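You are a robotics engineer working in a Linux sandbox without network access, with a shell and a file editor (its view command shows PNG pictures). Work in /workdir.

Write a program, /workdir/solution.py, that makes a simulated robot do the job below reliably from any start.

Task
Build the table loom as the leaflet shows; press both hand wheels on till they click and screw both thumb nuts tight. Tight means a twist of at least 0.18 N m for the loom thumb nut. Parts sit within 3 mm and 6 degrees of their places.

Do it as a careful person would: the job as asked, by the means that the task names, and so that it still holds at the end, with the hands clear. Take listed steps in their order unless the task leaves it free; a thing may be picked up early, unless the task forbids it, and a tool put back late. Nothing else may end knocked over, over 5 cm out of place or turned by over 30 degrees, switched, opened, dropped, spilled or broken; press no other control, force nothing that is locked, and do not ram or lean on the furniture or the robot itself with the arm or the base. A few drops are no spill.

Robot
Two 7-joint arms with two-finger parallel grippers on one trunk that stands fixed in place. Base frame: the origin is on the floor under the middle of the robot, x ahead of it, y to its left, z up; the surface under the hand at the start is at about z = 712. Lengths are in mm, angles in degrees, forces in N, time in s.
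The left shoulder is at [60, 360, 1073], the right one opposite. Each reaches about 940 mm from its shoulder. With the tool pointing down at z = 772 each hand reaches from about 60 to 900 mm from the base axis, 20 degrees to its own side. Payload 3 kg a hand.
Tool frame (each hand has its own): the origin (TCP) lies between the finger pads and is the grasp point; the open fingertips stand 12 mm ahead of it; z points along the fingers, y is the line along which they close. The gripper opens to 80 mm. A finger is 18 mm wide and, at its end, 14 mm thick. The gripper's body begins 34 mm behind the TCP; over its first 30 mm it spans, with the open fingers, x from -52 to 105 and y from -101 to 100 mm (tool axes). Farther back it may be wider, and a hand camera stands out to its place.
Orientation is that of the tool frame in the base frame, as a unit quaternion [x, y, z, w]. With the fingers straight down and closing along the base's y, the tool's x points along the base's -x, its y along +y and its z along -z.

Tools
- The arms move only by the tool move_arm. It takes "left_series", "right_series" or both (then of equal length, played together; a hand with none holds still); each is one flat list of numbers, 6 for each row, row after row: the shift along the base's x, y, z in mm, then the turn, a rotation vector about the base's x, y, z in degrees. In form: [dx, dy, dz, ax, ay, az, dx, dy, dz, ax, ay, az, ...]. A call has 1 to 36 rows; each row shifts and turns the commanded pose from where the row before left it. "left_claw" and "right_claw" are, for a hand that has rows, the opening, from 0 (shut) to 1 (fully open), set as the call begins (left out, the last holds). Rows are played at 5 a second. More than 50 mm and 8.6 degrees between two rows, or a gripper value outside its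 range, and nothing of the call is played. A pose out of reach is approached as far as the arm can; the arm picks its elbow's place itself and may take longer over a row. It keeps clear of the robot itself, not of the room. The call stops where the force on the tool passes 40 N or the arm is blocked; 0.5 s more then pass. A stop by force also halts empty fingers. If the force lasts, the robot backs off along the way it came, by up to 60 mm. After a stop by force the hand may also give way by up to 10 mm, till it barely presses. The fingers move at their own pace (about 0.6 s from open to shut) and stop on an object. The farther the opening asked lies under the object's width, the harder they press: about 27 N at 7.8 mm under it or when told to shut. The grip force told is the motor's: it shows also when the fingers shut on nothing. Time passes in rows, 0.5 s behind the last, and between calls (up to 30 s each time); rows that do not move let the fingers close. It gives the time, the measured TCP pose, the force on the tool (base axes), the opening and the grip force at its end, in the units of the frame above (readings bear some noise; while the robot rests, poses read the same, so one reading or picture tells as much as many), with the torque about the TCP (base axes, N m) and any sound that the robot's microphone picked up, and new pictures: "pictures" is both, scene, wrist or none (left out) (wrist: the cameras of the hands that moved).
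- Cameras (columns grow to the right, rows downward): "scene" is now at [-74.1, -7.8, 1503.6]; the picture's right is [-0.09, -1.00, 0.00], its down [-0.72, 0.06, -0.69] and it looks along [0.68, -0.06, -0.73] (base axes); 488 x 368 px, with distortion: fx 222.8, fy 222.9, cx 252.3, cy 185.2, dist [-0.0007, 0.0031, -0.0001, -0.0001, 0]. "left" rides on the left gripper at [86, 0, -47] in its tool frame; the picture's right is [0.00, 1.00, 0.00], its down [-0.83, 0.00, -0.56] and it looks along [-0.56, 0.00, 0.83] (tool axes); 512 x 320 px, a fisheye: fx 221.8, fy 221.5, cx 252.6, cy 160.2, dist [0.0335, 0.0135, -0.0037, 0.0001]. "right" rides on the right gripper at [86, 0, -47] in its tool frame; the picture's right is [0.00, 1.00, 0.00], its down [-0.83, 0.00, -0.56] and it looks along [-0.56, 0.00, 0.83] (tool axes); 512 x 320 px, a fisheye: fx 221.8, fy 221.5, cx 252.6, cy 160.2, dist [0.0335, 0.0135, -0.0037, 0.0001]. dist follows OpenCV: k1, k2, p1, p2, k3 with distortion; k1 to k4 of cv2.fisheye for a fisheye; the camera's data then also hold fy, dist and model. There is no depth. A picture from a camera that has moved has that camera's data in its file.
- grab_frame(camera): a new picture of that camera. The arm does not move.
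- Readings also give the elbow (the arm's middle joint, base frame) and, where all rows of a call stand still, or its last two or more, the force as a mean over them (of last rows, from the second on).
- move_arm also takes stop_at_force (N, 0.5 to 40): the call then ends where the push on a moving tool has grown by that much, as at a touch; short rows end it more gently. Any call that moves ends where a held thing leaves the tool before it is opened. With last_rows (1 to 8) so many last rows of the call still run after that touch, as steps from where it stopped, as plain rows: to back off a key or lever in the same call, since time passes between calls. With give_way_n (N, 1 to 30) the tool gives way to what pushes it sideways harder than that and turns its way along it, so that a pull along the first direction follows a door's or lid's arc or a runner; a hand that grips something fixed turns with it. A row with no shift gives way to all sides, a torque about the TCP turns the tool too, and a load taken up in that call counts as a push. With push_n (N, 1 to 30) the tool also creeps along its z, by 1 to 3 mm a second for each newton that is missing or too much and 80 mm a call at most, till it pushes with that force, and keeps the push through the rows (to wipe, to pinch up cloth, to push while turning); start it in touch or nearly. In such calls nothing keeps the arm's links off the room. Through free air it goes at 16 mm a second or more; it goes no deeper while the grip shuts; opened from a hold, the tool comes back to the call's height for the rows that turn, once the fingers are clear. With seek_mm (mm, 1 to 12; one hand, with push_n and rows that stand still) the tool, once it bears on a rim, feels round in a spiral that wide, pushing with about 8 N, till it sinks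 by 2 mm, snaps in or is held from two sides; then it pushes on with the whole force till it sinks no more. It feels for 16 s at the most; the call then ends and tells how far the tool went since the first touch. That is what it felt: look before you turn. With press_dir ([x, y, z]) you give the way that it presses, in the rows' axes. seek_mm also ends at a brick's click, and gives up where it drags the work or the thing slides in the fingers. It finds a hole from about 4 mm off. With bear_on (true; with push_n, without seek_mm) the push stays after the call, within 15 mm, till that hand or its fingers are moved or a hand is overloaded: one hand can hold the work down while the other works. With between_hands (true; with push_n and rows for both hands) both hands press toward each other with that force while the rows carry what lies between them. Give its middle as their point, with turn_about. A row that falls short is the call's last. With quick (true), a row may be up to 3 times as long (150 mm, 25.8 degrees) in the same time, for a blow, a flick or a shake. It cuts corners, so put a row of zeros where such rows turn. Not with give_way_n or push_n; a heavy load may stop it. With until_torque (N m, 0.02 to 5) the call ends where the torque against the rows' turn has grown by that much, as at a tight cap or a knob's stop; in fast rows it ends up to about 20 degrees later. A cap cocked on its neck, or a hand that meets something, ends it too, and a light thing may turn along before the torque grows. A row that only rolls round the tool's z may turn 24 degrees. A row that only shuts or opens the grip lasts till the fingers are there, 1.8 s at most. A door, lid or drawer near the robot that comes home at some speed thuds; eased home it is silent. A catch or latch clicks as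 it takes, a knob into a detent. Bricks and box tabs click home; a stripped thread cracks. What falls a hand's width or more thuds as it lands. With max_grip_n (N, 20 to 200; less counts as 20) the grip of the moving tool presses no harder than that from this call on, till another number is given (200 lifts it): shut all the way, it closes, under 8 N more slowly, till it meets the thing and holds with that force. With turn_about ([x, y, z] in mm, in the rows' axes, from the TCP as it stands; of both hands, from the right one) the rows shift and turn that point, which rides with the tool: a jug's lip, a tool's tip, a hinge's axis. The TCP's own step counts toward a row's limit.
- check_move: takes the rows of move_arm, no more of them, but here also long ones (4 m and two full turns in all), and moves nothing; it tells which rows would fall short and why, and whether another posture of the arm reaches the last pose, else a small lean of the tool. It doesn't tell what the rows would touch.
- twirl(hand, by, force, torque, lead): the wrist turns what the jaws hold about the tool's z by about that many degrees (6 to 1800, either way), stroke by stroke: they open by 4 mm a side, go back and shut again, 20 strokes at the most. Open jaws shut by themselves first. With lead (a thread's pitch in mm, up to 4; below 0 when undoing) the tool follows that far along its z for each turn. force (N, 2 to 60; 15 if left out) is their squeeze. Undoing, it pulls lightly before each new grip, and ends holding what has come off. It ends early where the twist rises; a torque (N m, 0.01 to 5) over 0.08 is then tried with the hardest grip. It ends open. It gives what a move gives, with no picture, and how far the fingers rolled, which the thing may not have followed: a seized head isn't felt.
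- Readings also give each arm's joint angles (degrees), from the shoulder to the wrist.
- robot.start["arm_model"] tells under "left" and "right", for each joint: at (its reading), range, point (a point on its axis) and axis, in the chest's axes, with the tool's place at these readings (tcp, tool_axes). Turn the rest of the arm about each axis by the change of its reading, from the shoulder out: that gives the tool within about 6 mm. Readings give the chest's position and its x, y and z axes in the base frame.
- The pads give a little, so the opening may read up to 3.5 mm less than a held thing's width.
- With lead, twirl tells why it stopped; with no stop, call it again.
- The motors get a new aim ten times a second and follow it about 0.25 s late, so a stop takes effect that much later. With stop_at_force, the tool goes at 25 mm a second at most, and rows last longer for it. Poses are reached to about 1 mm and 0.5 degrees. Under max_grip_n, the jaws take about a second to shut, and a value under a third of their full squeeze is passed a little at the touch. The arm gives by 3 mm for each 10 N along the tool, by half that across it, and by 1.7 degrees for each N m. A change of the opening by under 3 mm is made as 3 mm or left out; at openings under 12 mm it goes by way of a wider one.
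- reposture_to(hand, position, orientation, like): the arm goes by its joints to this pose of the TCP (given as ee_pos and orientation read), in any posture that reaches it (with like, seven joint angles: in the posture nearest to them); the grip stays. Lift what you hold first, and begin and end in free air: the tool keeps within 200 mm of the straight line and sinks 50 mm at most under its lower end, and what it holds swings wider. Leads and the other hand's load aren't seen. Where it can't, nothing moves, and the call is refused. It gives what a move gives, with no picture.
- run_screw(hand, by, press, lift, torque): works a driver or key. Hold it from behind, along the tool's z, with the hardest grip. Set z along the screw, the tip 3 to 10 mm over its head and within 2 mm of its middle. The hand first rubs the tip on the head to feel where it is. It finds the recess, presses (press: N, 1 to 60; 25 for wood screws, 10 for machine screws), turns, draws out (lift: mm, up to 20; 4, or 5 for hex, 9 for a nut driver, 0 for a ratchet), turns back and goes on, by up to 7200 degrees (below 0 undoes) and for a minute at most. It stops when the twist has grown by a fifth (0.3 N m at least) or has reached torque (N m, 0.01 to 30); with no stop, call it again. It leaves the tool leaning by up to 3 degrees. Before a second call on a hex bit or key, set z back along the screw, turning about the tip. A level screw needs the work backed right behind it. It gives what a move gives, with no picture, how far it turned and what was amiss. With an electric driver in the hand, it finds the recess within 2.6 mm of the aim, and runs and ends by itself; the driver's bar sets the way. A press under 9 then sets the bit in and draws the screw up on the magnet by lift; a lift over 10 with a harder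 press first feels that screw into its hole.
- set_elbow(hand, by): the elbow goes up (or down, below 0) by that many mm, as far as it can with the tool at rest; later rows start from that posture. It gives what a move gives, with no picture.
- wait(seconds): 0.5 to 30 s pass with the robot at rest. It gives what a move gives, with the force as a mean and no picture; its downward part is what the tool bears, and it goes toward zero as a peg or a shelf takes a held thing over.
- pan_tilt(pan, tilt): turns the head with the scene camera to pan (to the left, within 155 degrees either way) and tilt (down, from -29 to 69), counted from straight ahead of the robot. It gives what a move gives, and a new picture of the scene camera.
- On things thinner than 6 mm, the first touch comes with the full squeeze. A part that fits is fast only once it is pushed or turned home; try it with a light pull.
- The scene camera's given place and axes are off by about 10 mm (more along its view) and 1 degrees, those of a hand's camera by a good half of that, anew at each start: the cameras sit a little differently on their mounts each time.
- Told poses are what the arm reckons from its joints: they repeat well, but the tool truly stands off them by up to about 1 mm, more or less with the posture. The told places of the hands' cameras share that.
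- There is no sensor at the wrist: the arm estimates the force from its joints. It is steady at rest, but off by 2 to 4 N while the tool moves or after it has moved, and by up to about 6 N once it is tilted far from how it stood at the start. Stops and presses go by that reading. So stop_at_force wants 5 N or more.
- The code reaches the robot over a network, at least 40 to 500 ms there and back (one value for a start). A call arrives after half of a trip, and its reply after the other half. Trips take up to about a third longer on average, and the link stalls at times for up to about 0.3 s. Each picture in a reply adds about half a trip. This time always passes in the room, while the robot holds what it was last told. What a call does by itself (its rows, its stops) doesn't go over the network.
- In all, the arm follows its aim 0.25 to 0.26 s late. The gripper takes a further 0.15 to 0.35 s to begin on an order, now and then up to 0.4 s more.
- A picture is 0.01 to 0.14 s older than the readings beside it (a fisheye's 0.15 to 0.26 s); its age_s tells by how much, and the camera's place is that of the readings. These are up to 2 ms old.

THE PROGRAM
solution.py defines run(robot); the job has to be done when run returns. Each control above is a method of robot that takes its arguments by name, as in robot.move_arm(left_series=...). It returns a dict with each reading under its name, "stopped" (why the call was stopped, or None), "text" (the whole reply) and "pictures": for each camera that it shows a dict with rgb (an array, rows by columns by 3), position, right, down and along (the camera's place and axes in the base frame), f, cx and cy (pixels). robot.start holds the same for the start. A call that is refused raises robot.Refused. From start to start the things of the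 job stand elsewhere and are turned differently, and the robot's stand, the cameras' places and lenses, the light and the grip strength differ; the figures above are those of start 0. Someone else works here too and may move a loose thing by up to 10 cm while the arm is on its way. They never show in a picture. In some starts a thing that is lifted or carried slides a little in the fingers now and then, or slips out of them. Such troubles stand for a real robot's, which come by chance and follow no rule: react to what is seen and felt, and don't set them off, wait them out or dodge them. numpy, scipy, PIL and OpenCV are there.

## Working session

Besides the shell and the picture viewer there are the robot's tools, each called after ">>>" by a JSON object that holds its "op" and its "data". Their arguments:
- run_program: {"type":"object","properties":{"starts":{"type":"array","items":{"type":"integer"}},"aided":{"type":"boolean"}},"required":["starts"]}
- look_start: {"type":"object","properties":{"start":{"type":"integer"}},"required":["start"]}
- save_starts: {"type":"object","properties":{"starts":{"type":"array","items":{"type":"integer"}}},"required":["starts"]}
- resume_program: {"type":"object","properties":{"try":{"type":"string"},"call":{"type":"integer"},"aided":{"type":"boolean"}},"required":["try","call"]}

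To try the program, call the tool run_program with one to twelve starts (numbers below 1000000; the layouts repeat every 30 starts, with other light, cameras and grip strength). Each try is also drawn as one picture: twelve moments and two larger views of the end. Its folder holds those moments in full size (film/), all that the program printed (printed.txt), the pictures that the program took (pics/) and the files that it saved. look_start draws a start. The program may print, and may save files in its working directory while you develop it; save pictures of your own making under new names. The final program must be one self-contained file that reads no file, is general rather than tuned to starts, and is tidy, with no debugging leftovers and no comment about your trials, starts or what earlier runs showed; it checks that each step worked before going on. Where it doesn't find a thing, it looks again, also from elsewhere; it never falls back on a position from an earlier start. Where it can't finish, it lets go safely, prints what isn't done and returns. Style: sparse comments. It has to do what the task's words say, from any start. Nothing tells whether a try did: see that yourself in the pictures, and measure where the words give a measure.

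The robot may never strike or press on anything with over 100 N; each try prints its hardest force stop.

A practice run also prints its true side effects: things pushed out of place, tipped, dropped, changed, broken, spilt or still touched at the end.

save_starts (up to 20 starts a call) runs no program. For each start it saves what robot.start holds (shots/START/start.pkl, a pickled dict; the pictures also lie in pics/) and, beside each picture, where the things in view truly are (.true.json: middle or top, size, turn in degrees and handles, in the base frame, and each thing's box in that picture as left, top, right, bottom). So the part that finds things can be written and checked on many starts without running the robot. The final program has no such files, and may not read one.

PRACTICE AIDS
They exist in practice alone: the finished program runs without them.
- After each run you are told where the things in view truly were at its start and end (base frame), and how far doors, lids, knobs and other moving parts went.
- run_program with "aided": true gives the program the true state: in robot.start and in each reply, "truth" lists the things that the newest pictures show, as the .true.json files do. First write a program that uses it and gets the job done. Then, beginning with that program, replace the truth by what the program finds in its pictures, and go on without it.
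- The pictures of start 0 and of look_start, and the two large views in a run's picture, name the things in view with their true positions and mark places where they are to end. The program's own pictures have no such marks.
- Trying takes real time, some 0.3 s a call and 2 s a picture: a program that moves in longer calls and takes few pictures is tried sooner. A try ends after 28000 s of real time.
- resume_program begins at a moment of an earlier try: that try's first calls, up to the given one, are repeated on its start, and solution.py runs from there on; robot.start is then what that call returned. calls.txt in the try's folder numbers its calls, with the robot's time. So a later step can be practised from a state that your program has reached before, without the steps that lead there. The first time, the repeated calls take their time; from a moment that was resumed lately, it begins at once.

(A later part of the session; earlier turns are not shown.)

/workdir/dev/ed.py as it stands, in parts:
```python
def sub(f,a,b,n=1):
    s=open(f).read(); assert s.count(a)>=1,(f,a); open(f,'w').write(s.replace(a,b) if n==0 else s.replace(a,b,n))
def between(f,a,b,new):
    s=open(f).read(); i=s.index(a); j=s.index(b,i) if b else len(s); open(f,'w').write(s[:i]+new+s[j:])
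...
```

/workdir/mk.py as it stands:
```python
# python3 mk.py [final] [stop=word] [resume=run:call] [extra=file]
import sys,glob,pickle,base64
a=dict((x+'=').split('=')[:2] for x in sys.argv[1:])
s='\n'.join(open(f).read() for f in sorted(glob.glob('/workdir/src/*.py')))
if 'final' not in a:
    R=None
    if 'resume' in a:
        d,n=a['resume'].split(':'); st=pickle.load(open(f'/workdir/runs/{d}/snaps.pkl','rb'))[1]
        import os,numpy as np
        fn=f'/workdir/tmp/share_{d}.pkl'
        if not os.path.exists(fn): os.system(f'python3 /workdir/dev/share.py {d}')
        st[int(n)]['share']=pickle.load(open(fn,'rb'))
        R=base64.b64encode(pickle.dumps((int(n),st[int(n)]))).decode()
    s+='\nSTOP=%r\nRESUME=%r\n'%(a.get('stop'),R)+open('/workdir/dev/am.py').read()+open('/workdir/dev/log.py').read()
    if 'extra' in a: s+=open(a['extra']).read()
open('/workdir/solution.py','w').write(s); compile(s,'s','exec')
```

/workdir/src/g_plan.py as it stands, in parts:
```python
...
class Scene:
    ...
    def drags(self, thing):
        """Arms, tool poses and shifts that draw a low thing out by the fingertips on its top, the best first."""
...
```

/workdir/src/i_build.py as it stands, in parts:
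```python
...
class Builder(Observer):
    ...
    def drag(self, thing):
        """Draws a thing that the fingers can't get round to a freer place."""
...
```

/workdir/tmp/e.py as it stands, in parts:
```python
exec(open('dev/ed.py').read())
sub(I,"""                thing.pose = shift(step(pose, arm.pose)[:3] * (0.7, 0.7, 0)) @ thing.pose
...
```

```bash
cd /workdir && cat src/g_plan.py
```

```text
# ---------------------------------------------------------------- planning

class Seat:
    """A part's place in the kit's frame; `entry` leads from there to where the part is still free."""

    def __init__(self, kind, pose, entry, turns=(np.eye(4), turn(Z, 180))):
        self.kind, self.pose, self.entry, self.turns = kind, pose, entry, turns
        self.part, self.done, self.fast, self.clicks, self.turned = None, False, False, 0, 0

    def __str__(self):
        x, y = self.pose[:2, 3].tolist()
        words = ["near" * (-70 < x < 0), "far" * (x > 0), "left" * (y > 20), "right" * (y < -20), self.kind]
        return " ".join(filter(None, words))


WHEEL_HOME, NUT_START, NUT_HOME = -81.5, 124.5, 118.5


def leaflet():
    across = turn(Z, 90)
    return ([Seat("side", shift(x, 0, 0) @ across, 17 * Z) for x in (-60, 60)]
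            + [Seat("beam", shift(0, y, 30), 36 * Z, [np.eye(4)]) for y in (100, -100)]
            + [Seat("key", shift(x, y, 51) @ across, 19 * Z) for y in (100, -100) for x in (60, -60)]
            + [Seat("wheel", shift(-83, y, 30), -17 * X, [turn(X, a) for a in range(-30, 31, 15)]) for y in (100, -100)]
            + [Seat("rod", shift(0, y, 42), 22 * Z) for y in (62, -62)]
            + [Seat("blue heddle", shift(0, 16, 20), 88 * Z), Seat("yellow heddle", shift(0, -16, 20), 88 * Z),
               Seat("bar", shift(0, 0, 107), 27 * Z)]
            + [Seat("nut", shift(x, 0, NUT_START), 11 * Z, [turn(Z, a) for a in range(0, 360, 90)]) for x in (60, -60)]
            + [Seat("shuttle", shift(0, 0, 115), 12 * Z)])


def grasps(*families):
    """Tool poses in a part's frame, the widths gripped and their costs."""
    rows = [(frame @ tool((0, 0, 0), yaw, lean) @ shift(x, 0, -back), width,
             cost + (back - backs[0]) ** 2 / 40 + abs(x) / 5)
            for frame, width, leans, backs, asides, cost in families
            for yaw, lean, back, x in itertools.product((0, 180), leans, backs, asides)]
    return [np.array(column) for column in zip(*rows)]


SLIGHT, ROUND, FINE = range(-30, 31, 10), range(-180, 180, 15), range(-178, 180, 4)
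SELDOM = 3.0
GRASPS = {
    "side": grasps((shift(0, 0, 92), 12, SLIGHT, [0, 3], [0], 0),
                   (shift(0, 0, 78) @ turn(Z, 90), 68, range(-115, 116, 5), [8, 12, 16], [0], SELDOM)),
    "beam": grasps(*[(shift(x, 0, 0), 25, SLIGHT, [3, 6], [0], abs(x) / 20) for x in (0, -25, 25)],
                   *[(shift(x, 0, 0) @ turn(X, roll), 25, SLIGHT[2:5], [8, 9.5], [0], SELDOM)
                     for roll in range(-20, 21, 5) for x in (0, -25, 25)]),
    "rod": grasps(*[(shift(x, 0, 0) @ turn(X, roll), 15.5, SLIGHT, [6, 7.5, 9], [0], abs(roll) / 15 + abs(x) / 20)
                    for roll in (0, -5, 5, -9, 9) for x in (0, -25, 25)]),
    "blue heddle": grasps((shift(0, 0, 76), 9.4, SLIGHT[1:-1], [0], [0], 0)),
    "key": grasps((shift(0, 0, 5), 18.4, ROUND, [2, 5, 8], [0], 0),
                  (shift(0, 0, 6) @ turn(Z, 90), 26, ROUND, [2, 5, 8, 11], [0], 0.3),
                  (turn(X, 90), 26, ROUND, [3, 6, 9], [0], 0.8),
                  (shift(0, 0, 5), 18.4, FINE, [6, 9], [-4, 0, 4], SELDOM),
                  (shift(0, 0, 5) @ turn(Z, 90), 26, FINE, [6, 9], [-4, 0, 4], SELDOM)),
    "wheel": grasps((np.eye(4), 39, ROUND, [2, 5], [0], 0), (np.eye(4), 39, ROUND, [8], [0], 2),
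                    (np.eye(4), 39, FINE, [8], [-4, 4], SELDOM),
                    *[(turn(X, spin), 39, ROUND, [5, 8], [0], SELDOM) for spin in range(20, 180, 20)]),
    "bar": grasps(*[(shift(x, 0, 0), 52, SLIGHT, [3, 6, 9], [0], abs(x) / 15) for x in (0, -25, 25)]),
    "nut": grasps(*[(shift(0, 0, 2) @ turn(Z, yaw), 24, leans, backs, asides, 0) for yaw in range(0, 180, 20)
                    for leans, backs, asides in ((ROUND, [5, 8, 11], [0]),
                                                 ([-150, *ROUND[10:15], 150], [8, 11], [-4, 4]))]),
    "shuttle": grasps(*[(shift(x, 0, 0) @ turn(X, roll), width, leans, backs, [0], abs(x) / 12) for x in (0, -12, 12)
                        for roll, width, leans, backs in ((0, 22, ROUND[8:17], [6, 9, 12]), (90, 16.5, ROUND, [4, 8]),
                                                          (180, 22, ROUND[9:16], [6, 9]))]),
}
GRASPS["yellow heddle"] = GRASPS["blue heddle"]
# By how much the closing fingers may roll and turn a thing on the ground.
SKEWS = {"key": ([0, -10, 10], [0, -12, 12, -18, 18, -24, 24]), "nut": ([0, -8, 8, -15, 15], [0]),
         "shuttle": ([0, -10, 10, -20, 20], [0, -20, 20, -38, 38, -50, 50]),
         "beam": ([0, -12, 12], [0, -20, 20]), "rod": ([0], [0, -20, 20]), "bar": ([0, -10, 10], [0])}
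# A key up on the loom may be rolled far, but any turn would wedge it in its slot.
PERCHED = [0, -10, 10, -20, 20, -30, 30, -40, 40]

HAND = Boxes.around(mirrored([box(9, (0, 14), (-6, 12)), box(10, (1, 18), (-12, -6)), box(10.5, (1, 22), (-18, -12)),
                              box(10.5, (1, 26), (-35, -18))], 1)
                    + [box(22, 103, (-48, -33)), box(28, 103, (-60, -48)), box(34, 104, (-110, -60)),
                       box((-54, -28), 17, (-80, -43)), box((70, 107), 17, (-80, -41)), box((30, 102), 17, (-125, -65)),
                       box(52, 52, (-260, -110)), box(95, 95, (-400, -230))])
JAWS = np.array([Y] * 4 + [-Y] * 4 + [0 * Y] * 8) / 2


def clearance(boxes, poses, obstacles, openings=None, rise=0.0):
    """For each pose how far the boxes keep from the obstacles."""
    poses, gaps = np.array(poses), [np.zeros(0)]
    centres = boxes.centre + np.zeros((len(poses), 1, 1))
    if openings is not None:
        centres = centres + JAWS * np.reshape(openings, (-1, 1, 1))
    for k in range(0, len(poses), 60):
        R, p = poses[k:k + 60, :3, :3], poses[k:k + 60, None, :3, 3]
        group = Boxes((centres[k:k + 60] @ R.transpose(0, 2, 1) + p).reshape(-1, 3),
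                      (R[:, None] @ boxes.axes).reshape(-1, 3, 3), np.tile(boxes.half, (len(R), 1)))
        gaps.append(group.gaps(obstacles, 16.0, rise).reshape(len(R), -1).min(1))
    return np.concatenate(gaps)


def leaning(poses):
    return np.degrees(np.arccos(np.clip(-poses[..., 2, 2], -1, 1)))


def squared(reach, hold):
    """The tool's pose in a thing's frame once the pads have turned and pushed the thing onto the hold's closing line."""
    T = shift(hold[:3, 3]) @ swing(reach[:3, 1], hold[:3, 1]) @ shift(-hold[:3, 3]) @ reach
    return T @ shift(0, (hold - T)[:3, 3] @ hold[:3, 1], 0)


def touching(point, way, attitude):
    """The tool pose in which the shut fingertips, coming that way, first meet the point."""
    tips = apply(attitude, box(9, 14, (12,)))
    weight = np.exp(2 * (tips @ way - (tips @ way).max()))
    return shift(point - weight @ tips / weight.sum()) @ attitude


def ways_up(thing):
    """The thing's own directions that may point up at a stopover, the best first."""
    up = thing.pose[2, :3]
    ways = [Z] + ([axis for axis in (X, -X, Y, -Y) if axis @ up > 0.5] or [X, Y] * int(up[2] < 0))
    return ways + [up] * all(angle(up, way) > 8 for way in ways)


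class Move:
    """One pick and place: `reach` and `hold` are tool poses in the thing's frame before and after the fingers shut."""

    def __init__(self, cost, arm, reach, hold, width, opening, goal, seat=None, handover=None):
        self.cost, self.arm, self.reach, self.hold = cost, arm, reach, hold
        self.width, self.opening, self.goal, self.seat, self.handover = width, opening, goal, seat, handover


class Scene:
    """What is known to stand where, and what the arms can do among it."""

    def __init__(self, kit, arms):
        self.kit, self.arms, self.seats = kit, arms, leaflet()
        self.mat, self.base = Thing("mat", kit, MAT), Thing("base", kit, BASE)
        self.holders = [Thing("holder", kit, shape) for shape in HOLDERS]
        self.parts = [Thing(kind, kit @ pose) for kind, pose in NESTS]
        self.room = [Thing("table", kit, TABLE)]
        self.failures, self.lost = [], []

    def move_kit(self, move):
        self.kit = move @ self.kit
        for thing in [self.mat, self.base] + self.standing():
            thing.pose = move @ thing.pose

    def standing(self, but=None):
        held = [arm.load for arm in self.arms]
        return self.holders + [t for t in self.parts if t is not but and t not in held]

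    def screens(self, but=None):
        return [self.base] + self.standing(but) + self.room[1:]

    def perched(self, thing):
        return thing.kind == "key" and apply(inv(self.kit), thing.middle)[2] > 40

    def obstacles(self, but=None, until=None):
        """Boxes around everything, with the loom built up to a seat if one is given."""
        coming = self.seats[:self.seats.index(until)] if until else []
        ghosts = [Thing(s.kind, self.kit @ s.pose) for s in coming if not s.part and s.kind != until.kind]
        return Boxes.join([t.boxes for t in [self.mat, self.room[0]] + self.screens(but) + ghosts])

    def strain(self, poses, openings, obstacles, least=0.5, shut=None, steepest=66):
        """For each arm and tool pose how awkward it is to come down to; infinite where it can't be had."""
        openings = np.broadcast_to(np.minimum(openings, 80), len(poses))
        cost = np.full((len(self.arms), len(poses)), np.inf)
        i = np.nonzero(leaning(poses) < steepest)[0]
        gap = clearance(HAND, poses[i], obstacles, openings[i], RISE)
        i, gap = i[gap > least], gap[gap > least]
        if shut is not None:
            gap = np.minimum(gap, clearance(HAND, poses[i], obstacles, shut[i]) + 1)
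            i, gap = i[gap > least], gap[gap > least]
        for k, arm in enumerate(self.arms if len(i) else []):
            q, margin = arm.chain.solve(poses[i])
            ease = (leaning(poses[i]) / 45) ** 2 + 3 / (gap + 1 - min(least, 0.5)) + 5 / (np.abs(margin) + 1)
            wrist = arm.chain.forward(q)[2][:, 4]
            ease += np.maximum(-q[:, 5], 0) / 15 + np.maximum(WRIST_ROOM - obstacles.distances(wrist), 0) / 8
            for pose in [pose for who, pose in self.failures if who is arm]:
                apart = ((poses[i] - pose) ** 2 * (1, 1, 1, 1e-4)).sum((1, 2))
                ease += 3 * np.exp(-apart / 0.3)
            cost[k, i] = np.where(margin > 1.5, ease, np.inf)
        return cost

    def pickups(self, thing, until=None):
        """For each arm and grasp the least cost of taking the thing, with the reach and the opening for that."""
        holds, widths, costs = GRASPS[thing.kind]
        obstacles, plain = self.obstacles(thing, until), shift(-thing.middle) @ thing.pose @ holds
        across = unit(np.cross(plain[:, :3, 1], Z))
        cost = np.full((len(self.arms), len(holds)), np.inf)
        reach, opening = np.zeros(cost.shape + (4, 4)), np.zeros(cost.shape)
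        if clearance(thing.shape.boxes, [shift(0, 0, 25) @ thing.pose], obstacles, None, RISE)[0] < -4:
            return cost, reach, opening
        rolls, skews = (PERCHED, [0]) if self.perched(thing) else SKEWS.get(thing.kind, ([0], [0]))
        turned = [shift(thing.middle + Z) @ turn(Z, skew / 2) @ shift(-thing.middle) @ thing.pose for skew in skews]
        room = clearance(thing.shape.boxes, turned, obstacles)
        least = 0.5 - 0.7 * min(thing.setbacks, 3)
        for roll, skew, play in itertools.product(rolls, np.compress(room > min(room[0], 0) - 3.5, skews), (16, 7)):
            poses = plain.copy()
            poses[:, :3] = Rotation.from_rotvec(np.radians(roll) * across).as_matrix() @ plain[:, :3]
            poses = shift(thing.middle) @ turn(Z, skew) @ poses
            slant = np.radians(np.hypot(roll, skew))
            breadth = (widths + 18 * np.sin(slant)) / np.cos(slant) + play
            extra = costs + abs(skew) / 18 + abs(roll) / 10 + (16 - play) / 12
            i = np.nonzero(extra + (leaning(poses) / 45) ** 2 < np.minimum(cost.min() + 2.2, cost.min(0) - 0.3))[0]
            total = np.full(cost.shape, np.inf)
            total[:, i] = self.strain(poses[i], breadth[i], obstacles, least, widths[i]) + extra[i]
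            k, g = np.nonzero(total < cost)
            cost[k, g], reach[k, g], opening[k, g] = total[k, g], inv(thing.pose) @ poses[g], breadth[g]
        return cost, reach, opening

    def free_places(self, thing):
        """Roomy places on the mat that the loom won't crowd, the handiest first."""
        places = lattice(np.arange(-170, 41, 15), np.arange(-325, 326, 15), MAT_Z).reshape(-1, 3)
        places = places[(places[:, 0] < -140) | (np.abs(places[:, 1]) > 220)]
        posts = Boxes.around([box(1, 1, (0, 40)) + p for p in places]).at(self.kit)
        room = posts.gaps(Boxes.join([t.boxes for t in self.screens(thing)]), 42.0)
        merit, chosen = room - np.abs(apply(self.kit, places)[:, 1] + 100) / 30 - places[:, 0] / 30, []
        for i in np.argsort(-merit):
            if all(norm(places[i] - p) > 120 for p in chosen):
                chosen.append(places[i])
        return chosen[:4]

    def stopovers(self, thing):
        """Batches of poses in the kit's frame that set the thing down, each with the rank of its way up."""
        shape, screens = thing.shape, Boxes.join([t.boxes for t in self.screens(thing)])
        if thing.kind in TALL:
            poses = np.array([pose @ turn(Z, yaw) for kind, pose in NESTS if kind == thing.kind for yaw in (0, 180)])
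            yield 0, poses[clearance(shape.boxes, self.kit @ poses, screens) > 0]
            return
        for place, (level, up) in itertools.product(self.free_places(thing), enumerate(ways_up(thing))):
            poses = [turn(Z, yaw) @ upright(up) for yaw in range(0, 360, 30)]
            poses = np.array([shift(place - Z * apply(T, shape.corners)[:, 2].min()) @ T for T in poses])
            yield level, poses[clearance(shape.boxes, self.kit @ poses, screens) > 8]

    def plan(self, thing, seats, aside=False):
        """The first move on the thing's cheapest way to one of the seats; with `aside`, on a way with a stopover."""
        holds, widths, costs = GRASPS[thing.kind]
        cost, reach, opening = self.pickups(thing)
        used = np.isfinite(cost).any(0) | (costs < SELDOM)
        holds, widths, costs = holds[used], widths[used], costs[used]
        cost, reach, opening = cost[:, used], reach[:, used], opening[:, used]
        obstacles, moves = self.obstacles(thing, seats[0]), []

        def offer(goal, seat, rest):
            k, g = np.unravel_index((cost + rest).argmin(), cost.shape)
            if np.isfinite(cost[k, g] + rest[k, g]) and not (aside and seat):
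                moves.append(Move(cost[k, g] + rest[k, g], self.arms[k], reach[k, g], holds[g], widths[g], opening[k, g],
                                  goal, seat))
            return rest

        onward = np.min([offer(s.pose @ T, s, self.strain(self.kit @ s.pose @ T @ holds, widths + RELEASE, obstacles))
                         for s in seats for T in s.turns], 0)
        detour = 1.5 + 2 * min(thing.handled, 2)
        for level, goals in self.stopovers(thing):
            if all(m.cost > cost.min() + (detour + 3.5) * (1 + level) for m in moves) and np.isfinite(cost.min()):
                for goal in goals:
                    there = self.strain(self.kit @ goal @ holds, widths + 14, obstacles)
                    rest = min((there + costs + onward).min(), 15 + 8 * level)
                    onward = np.minimum(onward, offer(goal, None, there + detour + rest))
        if thing.kind in (*RESTS, "side") and all(m.cost > cost.min() + 12 for m in moves) and np.isfinite(cost.min()):
            moves += self.handovers(thing, holds, widths, costs, cost, reach, opening)
        return min(moves, key=lambda m: m.cost, default=None)

    def handovers(self, thing, holds, widths, costs, taking, reach, opening):
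        """Moves that stand the thing upright by passing it from one hand to the other."""
        obstacles, middle = self.obstacles(thing), sum(arm.home[:3, 3] for arm in self.arms) / 2
        goals = [goal for level, batch in self.stopovers(thing) for goal in batch[::3] if not level]
        placing = np.array([self.strain(self.kit @ goal @ holds, widths + 14, obstacles) + costs for goal in goals])
        for k, arm in enumerate(self.arms if goals else []):
            onward = placing[:, 1 - k].min(0)
            for g in [g for g in np.argsort(taking[k])[:30] if np.isfinite(taking[k, g])]:
                giver = Boxes(HAND.centre + JAWS * widths[g], HAND.axes, HAND.half).at(holds[g])
                h = np.nonzero(np.isfinite(onward) & (holds[:, :3, 2] @ holds[g, :3, 2] < 0.5))[0]
                gap = np.min([clearance(HAND, holds[h] @ shift(0, 0, -back), giver, widths[h] + play)
                              for back, play in ((0, 0), (0, 12), (15, 12))], 0)
                h, gap = h[gap > 2], gap[gap > 2]
                # The hands point at each other from their own sides, and as far downward as they can.
                across = arm.side * unit(holds[h, :3, 2] - holds[g, :3, 2])
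                ahead = unit(np.cross(across, 0.1 * holds[g, :3, 0] - holds[h, :3, 2] - holds[g, :3, 2]))
                poses = np.tile(shift(middle - 90 * Z), (len(h), 1, 1))
                poses[:, :3, :3] = np.stack([ahead, across, np.cross(ahead, across)], 1)
                cost = (self.strain(poses @ holds[g], 40, obstacles, steepest=92)[k] + taking[k, g] + 5 / gap
                        + self.strain(poses @ holds[h], 40, obstacles, steepest=92)[1 - k] + onward[h])
                for n in [n for n in np.argsort(cost)[:1] if np.isfinite(cost[n])]:
                    yield Move(cost[n], arm, reach[k, g], holds[g], widths[g], opening[k, g],
                               goals[placing[:, 1 - k, h[n]].argmin()], None, (poses[n], holds[h[n]], widths[h[n]]))

    def drags(self, thing):
        """Arms, tool poses and shifts that draw a low thing out by the fingertips on its top, the best first."""
        obstacles, walls = self.obstacles(thing), Boxes.join([t.boxes for t in self.screens(thing)])
        top, pose, ways = np.r_[thing.middle[:2], apply(thing.pose, thing.shape.corners)[:, 2].max()], thing.pose, []
        poses = np.array([touching(top, -Z, turn(Z, bearing) @ turn(Y, lean) @ tool((0, 0, 0), yaw))
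                          for bearing, lean, yaw in itertools.product(ROUND[::3], (0, 15, 30, 45), ROUND[::2])])
        start = self.strain(poses, 0.0, obstacles) + leaning(poses) / 15
        for bearing, length in itertools.product(ROUND[::3], (12, 25, 50)):
            way = apply(turn(Z, bearing), length * X)
            gaps = clearance(thing.shape.boxes, [shift(share * way) @ pose for share in np.linspace(0, 1, 8)], walls)
            cost = start + self.strain(shift(way) @ poses, 0.0, obstacles)
            k, j = np.unravel_index(cost.argmin(), cost.shape)
            x, _, z = apply(inv(self.kit), top + way)
            if gaps.min() > min(gaps[0], 0) - 1.5 and np.isfinite(cost[k, j]) and x > MAT_X[0] + 15 and z < 35:
                thing.pose = shift(way) @ pose
                ways.append((cost[k, j] + min(self.pickups(thing)[0].min(), 20) - length / 50, self.arms[k], poses[j], way))
        thing.pose = pose
        return [way[1:] for way in sorted(ways, key=lambda w: w[0])]

    def resting_place(self, arm):
        """Where, in the kit's frame, an arm can put its load down as it holds it now."""
        thing, places = arm.load, [(99, inv(self.kit) @ arm.load.origin)]
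        for level, goals in self.stopovers(thing) if thing.kind in LOOSE else []:
            cost = self.strain(self.kit @ goals @ arm.hold, arm.width + 14, self.obstacles())[self.arms.index(arm)]
            places += zip(cost + 2 * level + len(places) / 20, goals)
        return min(places, key=lambda p: p[0])[1]

    def viewpoints(self, thing, taken, distances):
        """Arms and tool poses for a look at the thing from a new side, the best first."""
        choices = list(itertools.product(range(-180, 180, 30), (8, 30, 50), distances))
        poses = np.array([facing(thing.middle, *c) for c in choices])
        cost = self.strain(poses, 80.0, self.obstacles(), 12)
        probes = thing.middle + np.vstack([np.eye(3), -np.eye(3)[:2]]) * min(thing.shape.radius * 0.6, 12)
        screens = [t for t in self.screens(thing) if norm(t.middle - thing.middle) < t.shape.radius + 150]
        for j in np.nonzero(np.isfinite(cost).any(0))[0]:
            eye = apply(poses[j], EYE)
            hidden = np.any([t.hides(eye, probes, 0) for t in screens] + [np.zeros(5, bool)], 0).mean()
            new = min([angle(eye - thing.middle, view.eye - thing.middle) for view in taken] + [55])
            cost[:, j] += 5 * hidden - new / 16 + choices[j][2] / 70
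            cost[:, j] += [norm(step(arm.aim, poses[j]) * (1, 1, 1, 3, 3, 3)) / 700 for arm in self.arms]
        order = np.dstack(np.unravel_index(np.argsort(cost, None), cost.shape))[0]
        return [(self.arms[k], poses[j]) for k, j in order if np.isfinite(cost[k, j])]

    def press_postures(self, wheel):
        """Ways for one hand to hold the far side by its post while the other's fingertips touch the wheel."""
        obstacles = self.obstacles(self.seats[1].part)
        holds = np.array([self.kit @ tool((60, 0, 93), yaw, lean) for yaw in (90, -90) for lean in range(-30, 31, 10)])
        face = apply(inv(self.kit), wheel.middle) - 8 * X
        presses = self.kit @ [touching(face, X, turn(X, roll) @ turn(Y, -lean) @ tool((0, 0, 0), yaw))
                              for roll, lean, yaw in itertools.product(range(-45, 46, 15), (15, 30, 45), ROUND)]
        hold_cost = self.strain(holds, 30.0, obstacles)
        press_cost = self.strain(shift(-6 * self.kit[:3, 0]) @ presses, 0.0, obstacles, 4.5) - (leaning(presses) / 55) ** 2
        ways = []
        for h, p in ((0, 1), (1, 0)):
            i, j = np.nonzero(np.isfinite(hold_cost[h]))[0], np.nonzero(np.isfinite(press_cost[p]))[0]
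            if len(i) and len(j):
                a, b = self.arms[h].chain.balls(holds[i]), self.arms[p].chain.balls(presses[j])
                for m, own in zip(i, a):
                    apart = (norm(own[:, None, :3] - b[:, None, :, :3]) - own[:, None, 3] - b[:, None, :, 3]).min((1, 2))
                    cost = hold_cost[h, m] + press_cost[p, j] + np.maximum(62 - apart, 0) ** 2 / 800
                    ways += [(cost[n], self.arms[h], holds[m], self.arms[p], presses[j[n]]) for n in np.argsort(cost)[:2]]
        return [way[1:] for way in sorted(ways, key=lambda w: w[0])]


RELEASE, RISE, WRIST_ROOM = 7.0, 160.0, 105.0
LOOSE = ("key", "nut", "shuttle")
HEDDLES = ("blue heddle", "yellow heddle")
TALL = ("side",) + HEDDLES
```

```bash
cd /workdir && cat src/i_build.py
```

```text
# ---------------------------------------------------------------- building

TWIST, PITCH, STROKE, FREE_TURNING = 0.24, 1.0, 180, 1900
RIB_SPACING, BETWEEN_RIBS = 60, 24.0
# For long parts that go into a closed slot: their lower corner, the slot's depth, the first dip and the tilt for it.
HOOKS = {"side": ((80, 0, -10), 10, 5.5, 3.5), "shuttle": ((37, 0, -8), 5, 2.75, 5.0),
         **dict.fromkeys(HEDDLES, ((52.4, 0, 0), 81.3, 4.5, 4.0))}
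PATIENCE = 20


def least_mark(thing):
    """Wooden parts stand out less against the wooden loom."""
    return GLIMPSED if "wood" in COLOURS.get(thing.kind, ("wood",)) else 0.8


class Builder(Observer):
    def descend(self, arm, goal):
        """Lowers the open hand by feel; gives whether the way was free."""
        for pace in (5, 3, 3):
            if not arm.feel(goal, pace) or arm.pose[2, 3] < goal[2, 3] + 2.5:
                return True
            blocked = "blocked" in self.link.state["stopped"]
            arm.go(shift(0, 0, 2) @ arm.aim)
            if blocked:
                self.scene.failures += [(arm, goal)] * 5
                break
        return False

    def seize(self, arm, goal, least, most):
        """Goes down and shuts the fingers; comes back unless they meet something of a width in that range."""
        start, opening = arm.aim, arm.width
        if self.descend(arm, goal) and least < arm.grip(0) < most:
            return True
        self.scene.failures.append((arm, goal))
        arm.grip(opening)
        arm.go(start, pace=15)
        return False

    def grasp(self, thing, move):
        """Looks at the thing from just above it, and takes it."""
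        arm, scene = move.arm, self.scene
        tips = apply(thing.pose @ move.reach, box(9, move.opening / 2 + 14, (12,)))[:, 2].min()
        above = shift(0, 0, max(35, apply(thing.pose, thing.shape.corners)[:, 2].max() + 16 - tips))
        self.travel(arm, above @ thing.pose @ move.reach, move.opening)
        view = self.look(arm, thing.middle)
        seen, mark = track([view], thing, scene.screens(thing), (1.5, 1.5, 0.4, 0.7, 0.7, 50 / thing.shape.radius))
        thing.sure = False
        # It may be hidden from here; when looks from elsewhere keep showing it in its place, they have to do.
        if mark > SEEN and norm(seen.middle - thing.middle) < 4:
            thing.pose = seen.pose
        elif thing.setbacks < 3:
            raise Trouble(f"the {thing.kind} is not as last seen")
        self.glide(arm, above @ thing.pose @ move.reach)
        if not self.seize(arm, thing.pose @ move.reach, move.width - 3, move.opening - 4):
            raise Trouble(f"no grip on the {thing.kind}")
        reach = inv(thing.pose) @ arm.pose
        thing.origin, arm.load, arm.gripped, arm.slid = thing.pose, thing, arm.width, arm.width > move.width + 2.5
        arm.hold = arm.first_hold = reach if arm.slid else squared(reach, move.hold)

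    def lift(self, arm):
        thing, start = arm.load, arm.aim
        stuck = arm.feel(shift(0, 0, 25) @ start, 5, 6 if self.scene.perched(thing) else 25)
        self.check_load(arm)
        if stuck:
            arm.slid = True
            self.descend(arm, start)
            self.let_go(arm, Z)
            raise Trouble(f"the {thing.kind} is stuck")

    def gauge(self, arm, near):
        """Looks how the load sits between the fingers; gives whether it has stayed as it was."""
        view, thing, hold = self.look(arm, near), arm.load, arm.first_hold
        down = arm.pose @ turn(Y, np.degrees(np.arctan2(-arm.pose[2, 0], -arm.pose[2, 2])))
        # It has stayed put, sunk under its weight, or been pushed about; the wilder guess has to fit clearly better.
        held, sway = thing.at(arm.pose @ inv(hold)), 0.2 if thing.kind in HEDDLES else 1.5
        tries = [track([view], thing.at(shift(0, 0, -sunk) @ held.pose), self.scene.screens(), spread, 800, down)
                 for sunk, spread in ((0, (1, .4, .7, .4, sway, .4)), (4, (1, .4, 4, .4, sway, .4)), (0, (4, .4, 4, .4, 9, .4)))]
        trusts = 1, 0.94 * (tries[1][0].middle[2] < held.middle[2]), 0.72
        k = np.argmax([mark * trust for (_, mark), trust in zip(tries, trusts)])
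        seen, mark = tries[k]
        if mark > GLIMPSED:
            arm.hold = inv(seen.pose) @ arm.pose
            arm.first_hold = arm.hold if k else hold
        moved = norm(apply(inv(arm.first_hold), thing.shape.corners) - apply(inv(hold), thing.shape.corners)).max()
        doubtful = k == 2 and thing.kind not in LOOSE or thing.kind in TALL and (moved > 5 or mark < least_mark(thing))
        arm.slid |= abs(arm.width - arm.gripped) > 2.5 or doubtful and thing.handled < 3
        return not arm.slid and moved < 4

    def jiggle(self, arm):
        """Rubs the load round on what it has met, so that it may drop in."""
        turns = np.arange(1, 17) * np.pi / 4
        here = shift(0, 0, -2) @ arm.aim
        arm.play([shift(min(a / 4, 2) * np.array([np.cos(a), np.sin(a), 0])) @ here @ turn(Z, 0.5 * np.sin(1.5 * a))
                  for a in turns] + [here, arm.aim])

    def hook(self, arm, goal, end):
        """Dips one end of the load into its slot, draws it up to the slot's end and levels it."""
        corner, depth, dip, tilt = HOOKS[arm.load.kind]
        corner = shift(np.multiply(corner, (end, 1, 1)))
        over, dipped, drawn, level = (
            goal @ shift(end * along, 0, height) @ corner @ turn(Y, end * deg) @ inv(corner) @ arm.hold
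            for along, height, deg in ((-3, depth + 4, tilt), (-3, depth - dip, tilt), (1.1, depth - dip, tilt),
                                       (1.1, depth - dip, 0)))
        return arm.feel(over) or arm.feel(dipped, 2) or arm.feel(drawn, 1) or arm.feel(level, 1.5)

    def thread(self, arm, goal, end):
        """Lowers a heddle until its top rail is between the sides; gives whether it caught."""
        for along in (-0.7, -2.6, 1.4):
            if arm.feel(goal @ shift(end * along, 0, 18) @ arm.hold):
                break
            if not arm.feel(goal @ shift(end * along, 0, 6) @ arm.hold, 2):
                return False
        return True

    def lower(self, arm, goal, entry, exact):
        """Leads the load to its goal by feel; gives whether it got there."""
        way, short, wheel = -unit(entry), np.inf, abs(entry[2]) < 1
        may_jiggle = exact and arm.load.kind == "key"
        slack = 6 if arm.load.kind == "side" else min(5, 0.2 * norm(entry))
        for _ in range(6):
            touched = arm.feel(shift((3 if wheel else 6) * way) @ goal @ arm.hold, 3)
            self.check_load(arm)
            before, short = short, step(arm.pose, goal @ arm.hold)[:3] @ way
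            # A wheel that misses its stub first pushes the beam ahead of it, so it has to get beyond its goal.
            if not touched or short < (-1.5 if wheel else 0.5):
                return True
            if short > before - 0.7 or wheel and short < 6:
                if not (may_jiggle and slack <= short < 12):
                    return not wheel and short < slack
                self.jiggle(arm)
                may_jiggle = False
            elif short > 6 and (arm.load.kind in HEDDLES or not self.gauge(arm, goal[:3, 3])):
                break
        return False

    def fits(self, arm, goal):
        """Whether the load is still held well enough for its seat."""
        pose = self.scene.kit @ goal @ arm.hold
        return not arm.slid and clearance(HAND, [pose], self.scene.obstacles(), arm.width)[0] > -1.5

    def put(self, arm, goal, entry, exact=True):
        """Brings the load into a pose in the kit's frame, against the direction of `entry`; gives whether it got there."""
        scene, kind = self.scene, arm.load.kind
        before, near = shift(entry) @ goal, apply(scene.kit, goal[:3, 3])
        self.travel(arm, shift(0, 0, 20) @ scene.kit @ before @ arm.hold)
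        self.gauge(arm, near)
        asides = [0 * Y, 0 * Y] + [s * axis for axis in (np.cross(Y, unit(entry)), Y) for s in (-1.8, 1.8)]
        for aside, end in zip(asides, itertools.cycle((1, -1))):
            for _ in range(3):
                if exact and not self.fits(arm, goal):
                    return False
                self.glide(arm, scene.kit @ before @ arm.hold, pace=10, rest=1)
                steady = self.gauge(arm, near)
                if norm(step(arm.aim, scene.kit @ before @ arm.hold)) < 2 and (steady or not exact):
                    break
            self.glide(arm, scene.kit @ shift(aside) @ before @ arm.hold)
            start, aim = arm.aim, scene.kit @ shift(aside) @ goal
            touched = exact and kind in HOOKS and self.hook(arm, aim, end)
            caught = exact and kind in HEDDLES and (touched or self.thread(arm, aim, end))
            if not caught and self.lower(arm, aim, scene.kit[:3, :3] @ entry, exact):
                return True
            arm.feel(start, 5, 25)
            # A heddle that has caught turns between the fingers, which its end-on view does not show.
            arm.slid |= kind in HEDDLES
            self.askew |= exact
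        return False

    def let_go(self, arm, way):
        thing, arm.load = arm.load, None
        thing.pose, thing.handled, thing.sure = arm.pose @ inv(arm.hold), thing.handled + 1, not arm.slid
        arm.grip(arm.width + RELEASE)
        arm.go(shift(32 * way) @ arm.aim, pace=10, rest=1)

    def set_down(self, arm, goal):
        """Puts the load on the mat or back into its holder, if need be on whatever it meets there."""
        thing = arm.load
        if not self.put(arm, goal, (15 if thing.kind in LOOSE else 25) * Z, exact=False):
            arm.slid = True
            self.descend(arm, shift(0, 0, -40) @ arm.aim)
        self.let_go(arm, Z)
        thing.pose, thing.sure = self.scene.kit @ goal, thing.sure and np.abs(goal[2, :3]).max() > 0.999

    def hand_over(self, giver, pose, hold, width):
        """Passes the load to the other hand, and gives that hand."""
        thing, taker, back = giver.load, next(arm for arm in self.arms if arm is not giver), shift(0, 0, -40)
        self.travel(giver, pose @ giver.hold)
        self.gauge(giver, pose[:3, 3])
        held = thing.at(giver.pose @ inv(giver.hold))
        self.travel(taker, held.pose @ hold @ back @ back, width + 12, alone=False)
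        self.glide(taker, held.pose @ hold @ back, pace=15, rest=1)
        held, mark = track([taker.snap()], held, fingers(giver.pose, giver.width), (1.5, 1.5, 1.5, 1, 1, 1))
        self.glide(taker, held.pose @ hold @ back)
        taken = mark > GLIMPSED and not taker.feel(held.pose @ hold) and abs(taker.grip(0) - width) < 4
        loser = giver if taken else taker
        loser.grip(loser.width + 12)
        loser.go(loser.aim @ back @ back, pace=15)
        if not taken:
            giver.slid = True
            raise Trouble(f"the other hand missed the {thing.kind}")
        giver.load, taker.load, taker.gripped, taker.slid = None, thing, taker.width, True
        taker.hold = taker.first_hold = hold
        return taker

    def shows_seated(self, seat, views):
        """Whether the views show the seat's part in its place, and where they show it."""
        thing, others = seat.part, self.scene.screens(seat.part)
        frame, play = shift(thing.middle) @ turn(rotvec(self.scene.kit)), np.array([1 + 2 * (thing.kind == "wheel"), 0.7, 0.7])
        (_, mark), (seen, rival) = (track(views, thing, others, k * np.r_[play, np.full(3, 30 / thing.shape.radius)], 800, frame)
                                    for k in (1, 4))
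        miss = step(thing.pose, seen.pose)
        close = rival < mark + 0.12 or norm(miss[:3] / play) < 3 and norm(miss[3:]) < 4
        # From one side alone, a cocked key may look much like a seated one.
        doubt = 0.3 * (thing.kind == "key" and len(views) == 1)
        return mark > least_mark(thing) + doubt and close, seen.pose

    def check_seat(self, seat, views):
        """Makes sure that the seat's part is in its place, from more sides if in doubt."""
        thing = seat.part
        thing.pose = min((self.scene.kit @ seat.pose @ T for T in seat.turns), key=lambda T: norm(step(T, thing.pose)))
        for k in range(3):
            if k == len(views):
                views.append(self.look_at(thing, views, thing.shape.radius + np.array([100, 130, 170])))
            seated, pose = self.shows_seated(seat, views)
            if seated:
                return
        seat.done = False
        if not seat.fast:
            seat.part, thing.pose, thing.sure = None, pose, False
        raise Trouble(f"the {thing.kind} does not sit right")

    def carry(self, thing, seats, aside=False):
        if not thing.sure:
            self.inspect(thing)
        move = self.scene.plan(thing, seats, aside)
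        thing.setbacks += 1
        if not move:
            thing.sure = False
            self.slide_heddles(thing)
            if thing.setbacks > 2:
                self.drag(thing)
            raise Trouble(f"no way to take the {thing.kind}")
        arm, seat = move.arm, move.seat
        self.grasp(thing, move)
        self.lift(arm)
        thing.setbacks, clicks = 0, self.link.clicks
        if move.handover and not arm.slid:
            arm, thing.origin = self.hand_over(arm, *move.handover), self.scene.kit @ move.goal
        if arm.slid or not seat:
            return self.set_down(arm, self.scene.resting_place(arm) if arm.slid else move.goal)
        if not self.put(arm, move.goal, seat.entry):
            arm.slid = True
            raise Trouble(f"the {thing.kind} does not go in")
        self.let_go(arm, unit(self.scene.kit[:3, :3] @ seat.entry))
        view = self.look(arm, thing.middle)
        seat.part, seat.clicks = thing, clicks
        self.confirm(seat, view)

    def confirm(self, seat, *views):
        self.check_seat(seat, list(views))
        seat.done = seat.kind not in ("wheel", "nut")

    def spare(self, kind):
        seated = [s.part for s in self.scene.seats]
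        return [t for t in self.scene.parts if t.kind == kind and t not in seated]

    def free_seats(self, kind):
        return [s for s in self.scene.seats if s.kind == kind and not s.part]

    def clear_way(self):
        """Sets aside the loose things that the rising loom would shut in."""
        scene = self.scene
        for thing in [t for kind in LOOSE for t in self.spare(kind) if not t.handled and t.setbacks < 4]:
            x, y, _ = apply(inv(scene.kit), thing.middle)
            if x > -150 and abs(y) < 230:
                if not thing.sure:
                    self.inspect(thing)
                seats = self.free_seats(thing.kind)
                if x > 0 and scene.pickups(thing)[0].min() > 5:
                    self.slide_heddles(thing)
                if scene.pickups(thing, seats[0])[0].min() > scene.pickups(thing)[0].min() + 1.5:
                    self.carry(thing, seats, aside=True)

    def slide_heddles(self, thing):
        """Draws the heddles forward into the next holder, if that opens the way to the thing."""
        scene = self.scene
        goals = {t: shift(-58, y, MAT_Z) @ turn(Z, yaw)
                 for kind, y, yaw in (("blue heddle", 225, 0), ("yellow heddle", 167.5, 3)) for t in self.spare(kind)}
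        rests = [t.pose for t in goals]
        for t, goal in goals.items():
            t.pose = scene.kit @ goal
        cost, lanes = scene.pickups(thing)[0].min(), [t.boxes for t in goals]
        for t, pose in zip(goals, rests):
            t.pose = pose
        blockers = [t for kind in LOOSE for t in self.spare(kind) if any(t.boxes.gaps(lane).min() < 6 for lane in lanes)]
        if cost >= scene.pickups(thing)[0].min() - 1 or any(np.isinf(scene.pickups(t)[0].min()) for t in blockers):
            return
        for t in blockers:
            self.carry(t, self.free_seats(t.kind), aside=True)
        for t, goal in goals.items():
            if norm(step(t.pose, scene.kit @ goal)) > 8:
                self.slide(t, goal)

    def slide(self, heddle, goal):
        scene = self.scene
        holds = np.array([tool((42, 0, 83), yaw, lean) for yaw in (0, 180) for lean in SLIGHT])
        cost = sum(scene.strain(pose @ holds, 25.0, scene.obstacles(heddle)) for pose in (heddle.pose, scene.kit @ goal))
        k, j = np.unravel_index(cost.argmin(), cost.shape)
        if np.isfinite(cost[k, j]):
            arm = self.arms[k]
            self.grasp(heddle, Move(cost[k, j], arm, holds[j], holds[j], 9.4, 25.0, goal))
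            arm.feel(scene.kit @ goal @ arm.hold)
            self.check_load(arm)
            self.let_go(arm, Z)

    def drag(self, thing):
        """Draws a thing that the fingers can't get round to a freer place."""
        for arm, pose, way in self.scene.drags(thing)[:1]:
            self.scene.failures.append((arm, pose))
            self.travel(arm, shift(0, 0, 30) @ pose, 0)
            if arm.feel(shift(0, 0, -6) @ pose, 2):
                arm.go(shift(0, 0, -2) @ arm.aim)
                arm.feel(shift(way) @ arm.aim, 4, 15)
                thing.pose = shift(step(pose, arm.pose)[:3] * (0.8, 0.8, 0)) @ thing.pose
            arm.go(shift(0, 0, 35) @ arm.aim, pace=10)
            self.scene.parts.remove(thing)
            self.search(thing.kind, thing)

    def straighten(self):
        """Sets the sides upright in their slots by shutting the fingers on their studs."""
        scene, self.askew = self.scene, False
        for seat in [s for s in scene.seats[:2] if s.part and self.free_seats("bar")]:
            poses = np.array([tool((seat.pose[0, 3], 0, 118), yaw, lean) for yaw in (90, -90) for lean in SLIGHT])
            cost = scene.strain(scene.kit @ poses, 70.0, scene.obstacles(seat.part))
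            k, j = np.unravel_index(cost.argmin(), cost.shape)
            if np.isfinite(cost[k, j]):
                arm = self.arms[k]
                self.travel(arm, shift(0, 0, 35) @ scene.kit @ poses[j], 70)
                self.look(arm, apply(scene.kit, poses[j, :3, 3]))
                if self.seize(arm, scene.kit @ poses[j], 3, 9):
                    arm.grip(30)
                    arm.go(shift(0, 0, 35) @ arm.aim, pace=15)

    def press(self, seat):
        """Pushes a wheel along its stub till it clicks, while the other hand holds the loom."""
        scene, clicks = self.scene, seat.clicks
        for holder, hold, presser, touch in scene.press_postures(seat.part)[:1]:
            way = scene.kit[:3, 0]
            self.travel(holder, shift(0, 0, 60) @ hold, 60)
            if not self.seize(holder, hold, 9, 15):
                raise Trouble("no hold on the loom")
            try:
                holder.go(shift(0, 0, -4) @ hold, pace=1)
                self.travel(presser, shift(-22 * way) @ touch, 0, alone=False)
                presser.go(shift(-5 * way) @ touch, pace=6)
                rest = presser.force
                for depth in np.arange(-3.5, 24, 1.5):
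                    stopped = presser.go(shift(depth * way) @ touch)
                    beyond = step(touch, presser.pose)[:3] @ way
                    if stopped or self.link.clicks > clicks or (rest - presser.force) @ way > 33 or beyond > 12:
                        break
                presser.go(shift(-22 * way) @ touch, pace=5)
            finally:
                holder.go(hold, pace=1)
                holder.grip(30)
                holder.go(shift(0, 0, 60) @ hold, pace=15)
            attempt(self.travel, presser, presser.home, None, False)
            scene.failures += [(presser, touch)] * (self.link.clicks == clicks)
        if self.link.clicks == clicks:
            self.check_seat(seat, [])
            raise Trouble("the wheel does not click")
        seat.pose[0, 3], seat.done, seat.fast, self.askew = WHEEL_HOME, True, True, not self.free_seats("wheel")

    def screw(self, arm, seat, start):
        """Turns a nut stroke by stroke, at the end in small steps, until it bears the twist."""
        deg, torques = 0, []
        for _ in range(20):
            arm.go(start @ turn(Z, deg))
            torques.append(arm.torque)
            free = seat.turned < FREE_TURNING
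            width = arm.grip(0, max_grip_n=20 if free else 36)
            if not 20 < width < 28:
                return
            seat.fast, seat.turned = True, seat.turned - deg
            for deg in [*range(deg + 12, STROKE, 12)] * (not free) + [STROKE]:
                stopped = arm.go(start @ shift(0, 0, PITCH * deg / 360) @ turn(Z, deg), until_torque=0.5)
                torques.append(arm.torque)
                width, slipped = min(width, arm.width), arm.width > width + 0.55
                hard = stopped or slipped or min(torques[-2:]) - np.median(torques[-12:]) > TWIST
                if hard:
                    break
            # The reading wanders while the arm moves, but its fall at letting go is true.
            # To ride up a rib, the pads have to pass a peak of well over the twist.
            arm.grip(34)
            seat.turned, twist = seat.turned + deg, torques[-1] - arm.torque
            if hard and not free and twist > (TWIST / 2 if slipped else TWIST):
                seat.done = True
                return print(f"The {seat} bore {max(torques[-2:]) - arm.torque:.2f} N m after {seat.turned / 360:.2f} turns.")
            # The next grip comes just past the middle between two ribs: short of it, it would jerk the nut loose.
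            deg = (deg + (3 if width < BETWEEN_RIBS + 0.3 * free else 18)) % RIB_SPACING

    def tighten(self, seat):
        scene, nut = self.scene, seat.part
        poses = np.array([tool((*seat.pose[:2, 3], NUT_HOME + 10), yaw) for yaw in range(180, -180, -15)])
        cost = scene.strain(scene.kit @ poses, 38.0, scene.obstacles(nut))
        cost += [np.abs(arm.chain.split(scene.kit @ poses)[2] + 45) / 30 for arm in self.arms]
        cost = np.max([np.roll(cost, -k, 1) for k in range(STROKE // 15 + 1)], 0)
        k, j = np.unravel_index(cost.argmin(), cost.shape)
        arm = self.arms[k]
        self.travel(arm, shift(0, 0, 30) @ scene.kit @ poses[j] @ turn(Z, STROKE / 2), 38)
        seen, mark = track([self.look(arm, nut.middle)], nut, scene.screens(nut), (1.5, 1.5, 1.5, 1, 1, 0))
        if mark > SEEN:
            start = shift((seen.middle - nut.middle) * (1, 1, 0)) @ scene.kit @ poses[j]
            arm.go(shift(0, 0, 20) @ start, pace=10)
            if self.descend(arm, start):
                self.screw(arm, seat, start)
            arm.grip(38, max_grip_n=200)
            arm.go(shift(0, 0, 35) @ arm.aim, pace=10, rest=1)
        seat.pose[2, 3] = NUT_HOME if seat.done else max(NUT_HOME, NUT_START - PITCH * seat.turned / 360)
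        self.check_seat(seat, [self.look(arm, nut.middle)])
        if not seat.done:
            raise Trouble("the nut does not get tight")

    def review(self):
        """Makes sure that no key has been shaken out."""
        for seat in self.scene.seats:
            if seat.kind == "key":
                attempt(self.confirm, seat)

    def advance(self, seat):
        scene = self.scene
        while scene.lost:
            thing = scene.lost.pop()
            self.search(thing.kind, thing)
        if seat.turned > 4 * FREE_TURNING:
            raise Trouble("the nut spins freely")
        if seat.part:
            return {"wheel": self.press, "nut": self.tighten}.get(seat.kind, self.confirm)(seat)
        if seat.kind == "side":
            self.clear_way()
        if self.askew:
            self.straighten()
        if not self.spare(seat.kind):
            self.search(seat.kind)
        thing = min(self.spare(seat.kind), key=lambda t: (t.setbacks // 2, abs(apply(inv(scene.kit), t.middle)[1] - 290)))
        self.carry(thing, self.free_seats(seat.kind) if seat.kind == "key" else [seat])

    def free_hands(self):
        for arm in self.arms:
            if arm.load:
                self.set_down(arm, self.scene.resting_place(arm))

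    def withdraw(self):
        self.free_hands()
        for arm in self.arms:
            self.travel(arm, arm.home, alone=False)

    def undone(self):
        return [seat for seat in self.scene.seats if not seat.done]

    def build(self):
        if not (attempt(self.survey) or attempt(self.survey)):
            return
        fewest, idle = len(self.undone()), 0
        while self.undone() and idle < PATIENCE:
            if attempt(self.free_hands):
                attempt(self.advance, self.undone()[0])
            if not self.undone():
                self.review()
            idle = 0 if len(self.undone()) < fewest else idle + 1
            fewest = min(fewest, len(self.undone()))
        any(attempt(self.withdraw) for _ in range(3))


def run(robot):
    builder = Builder(robot)
    builder.build()
    undone = ", ".join(map(str, builder.undone()))
    print(f"Not done: {undone}." if undone else "The loom is built.")
```

```bash
cd /workdir && python3 - <<'E'
exec(open('dev/ed.py').read())
between(G,"    def drags(self, thing):","    def resting_place","")
between(I,"    def drag(self, thing):","    def straighten","")
sub(I,"""            if thing.setbacks > 2:
                self.drag(thing)
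""","")
E
grep -n "drag\|def resting_place\|def straighten" src/*.py; sed -n 280,292p src/g_plan.py; sed -n 306,320p src/i_build.py; rm -rf src_051; cp -r src src_051; python3 mk.py final; python3 -m pyflakes solution.py 2>&1 | head; wc solution.py
```

```text
src/g_plan.py:288:    def resting_place(self, arm):
src/i_build.py:314:    def straighten(self):
                poses = np.tile(shift(middle - 90 * Z), (len(h), 1, 1))
                poses[:, :3, :3] = np.stack([ahead, across, np.cross(ahead, across)], 1)
                cost = (self.strain(poses @ holds[g], 40, obstacles, steepest=92)[k] + taking[k, g] + 5 / gap
                        + self.strain(poses @ holds[h], 40, obstacles, steepest=92)[1 - k] + onward[h])
                for n in [n for n in np.argsort(cost)[:1] if np.isfinite(cost[n])]:
                    yield Move(cost[n], arm, reach[k, g], holds[g], widths[g], opening[k, g],
                               goals[placing[:, 1 - k, h[n]].argmin()], None, (poses[n], holds[h[n]], widths[h[n]]))

    def resting_place(self, arm):
        """Where, in the kit's frame, an arm can put its load down as it holds it now."""
        thing, places = arm.load, [(99, inv(self.kit) @ arm.load.origin)]
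        for level, goals in self.stopovers(thing) if thing.kind in LOOSE else []:
            cost = self.strain(self.kit @ goals @ arm.hold, arm.width + 14, self.obstacles())[self.arms.index(arm)]
        k, j = np.unravel_index(cost.argmin(), cost.shape)
        if np.isfinite(cost[k, j]):
            arm = self.arms[k]
            self.grasp(heddle, Move(cost[k, j], arm, holds[j], holds[j], 9.4, 25.0, goal))
            arm.feel(scene.kit @ goal @ arm.hold)
            self.check_load(arm)
            self.let_go(arm, Z)

    def straighten(self):
        """Sets the sides upright in their slots by shutting the fingers on their studs."""
        scene, self.askew = self.scene, False
        for seat in [s for s in scene.seats[:2] if s.part and self.free_seats("bar")]:
            poses = np.array([tool((seat.pose[0, 3], 0, 118), yaw, lean) for yaw in (90, -90) for lean in SLIGHT])
            cost = scene.strain(scene.kit @ poses, 70.0, scene.obstacles(seat.part))
            k, j = np.unravel_index(cost.argmin(), cost.shape)
python3.13: No module named pyflakes
  2123  13972 110064 solution.py
```

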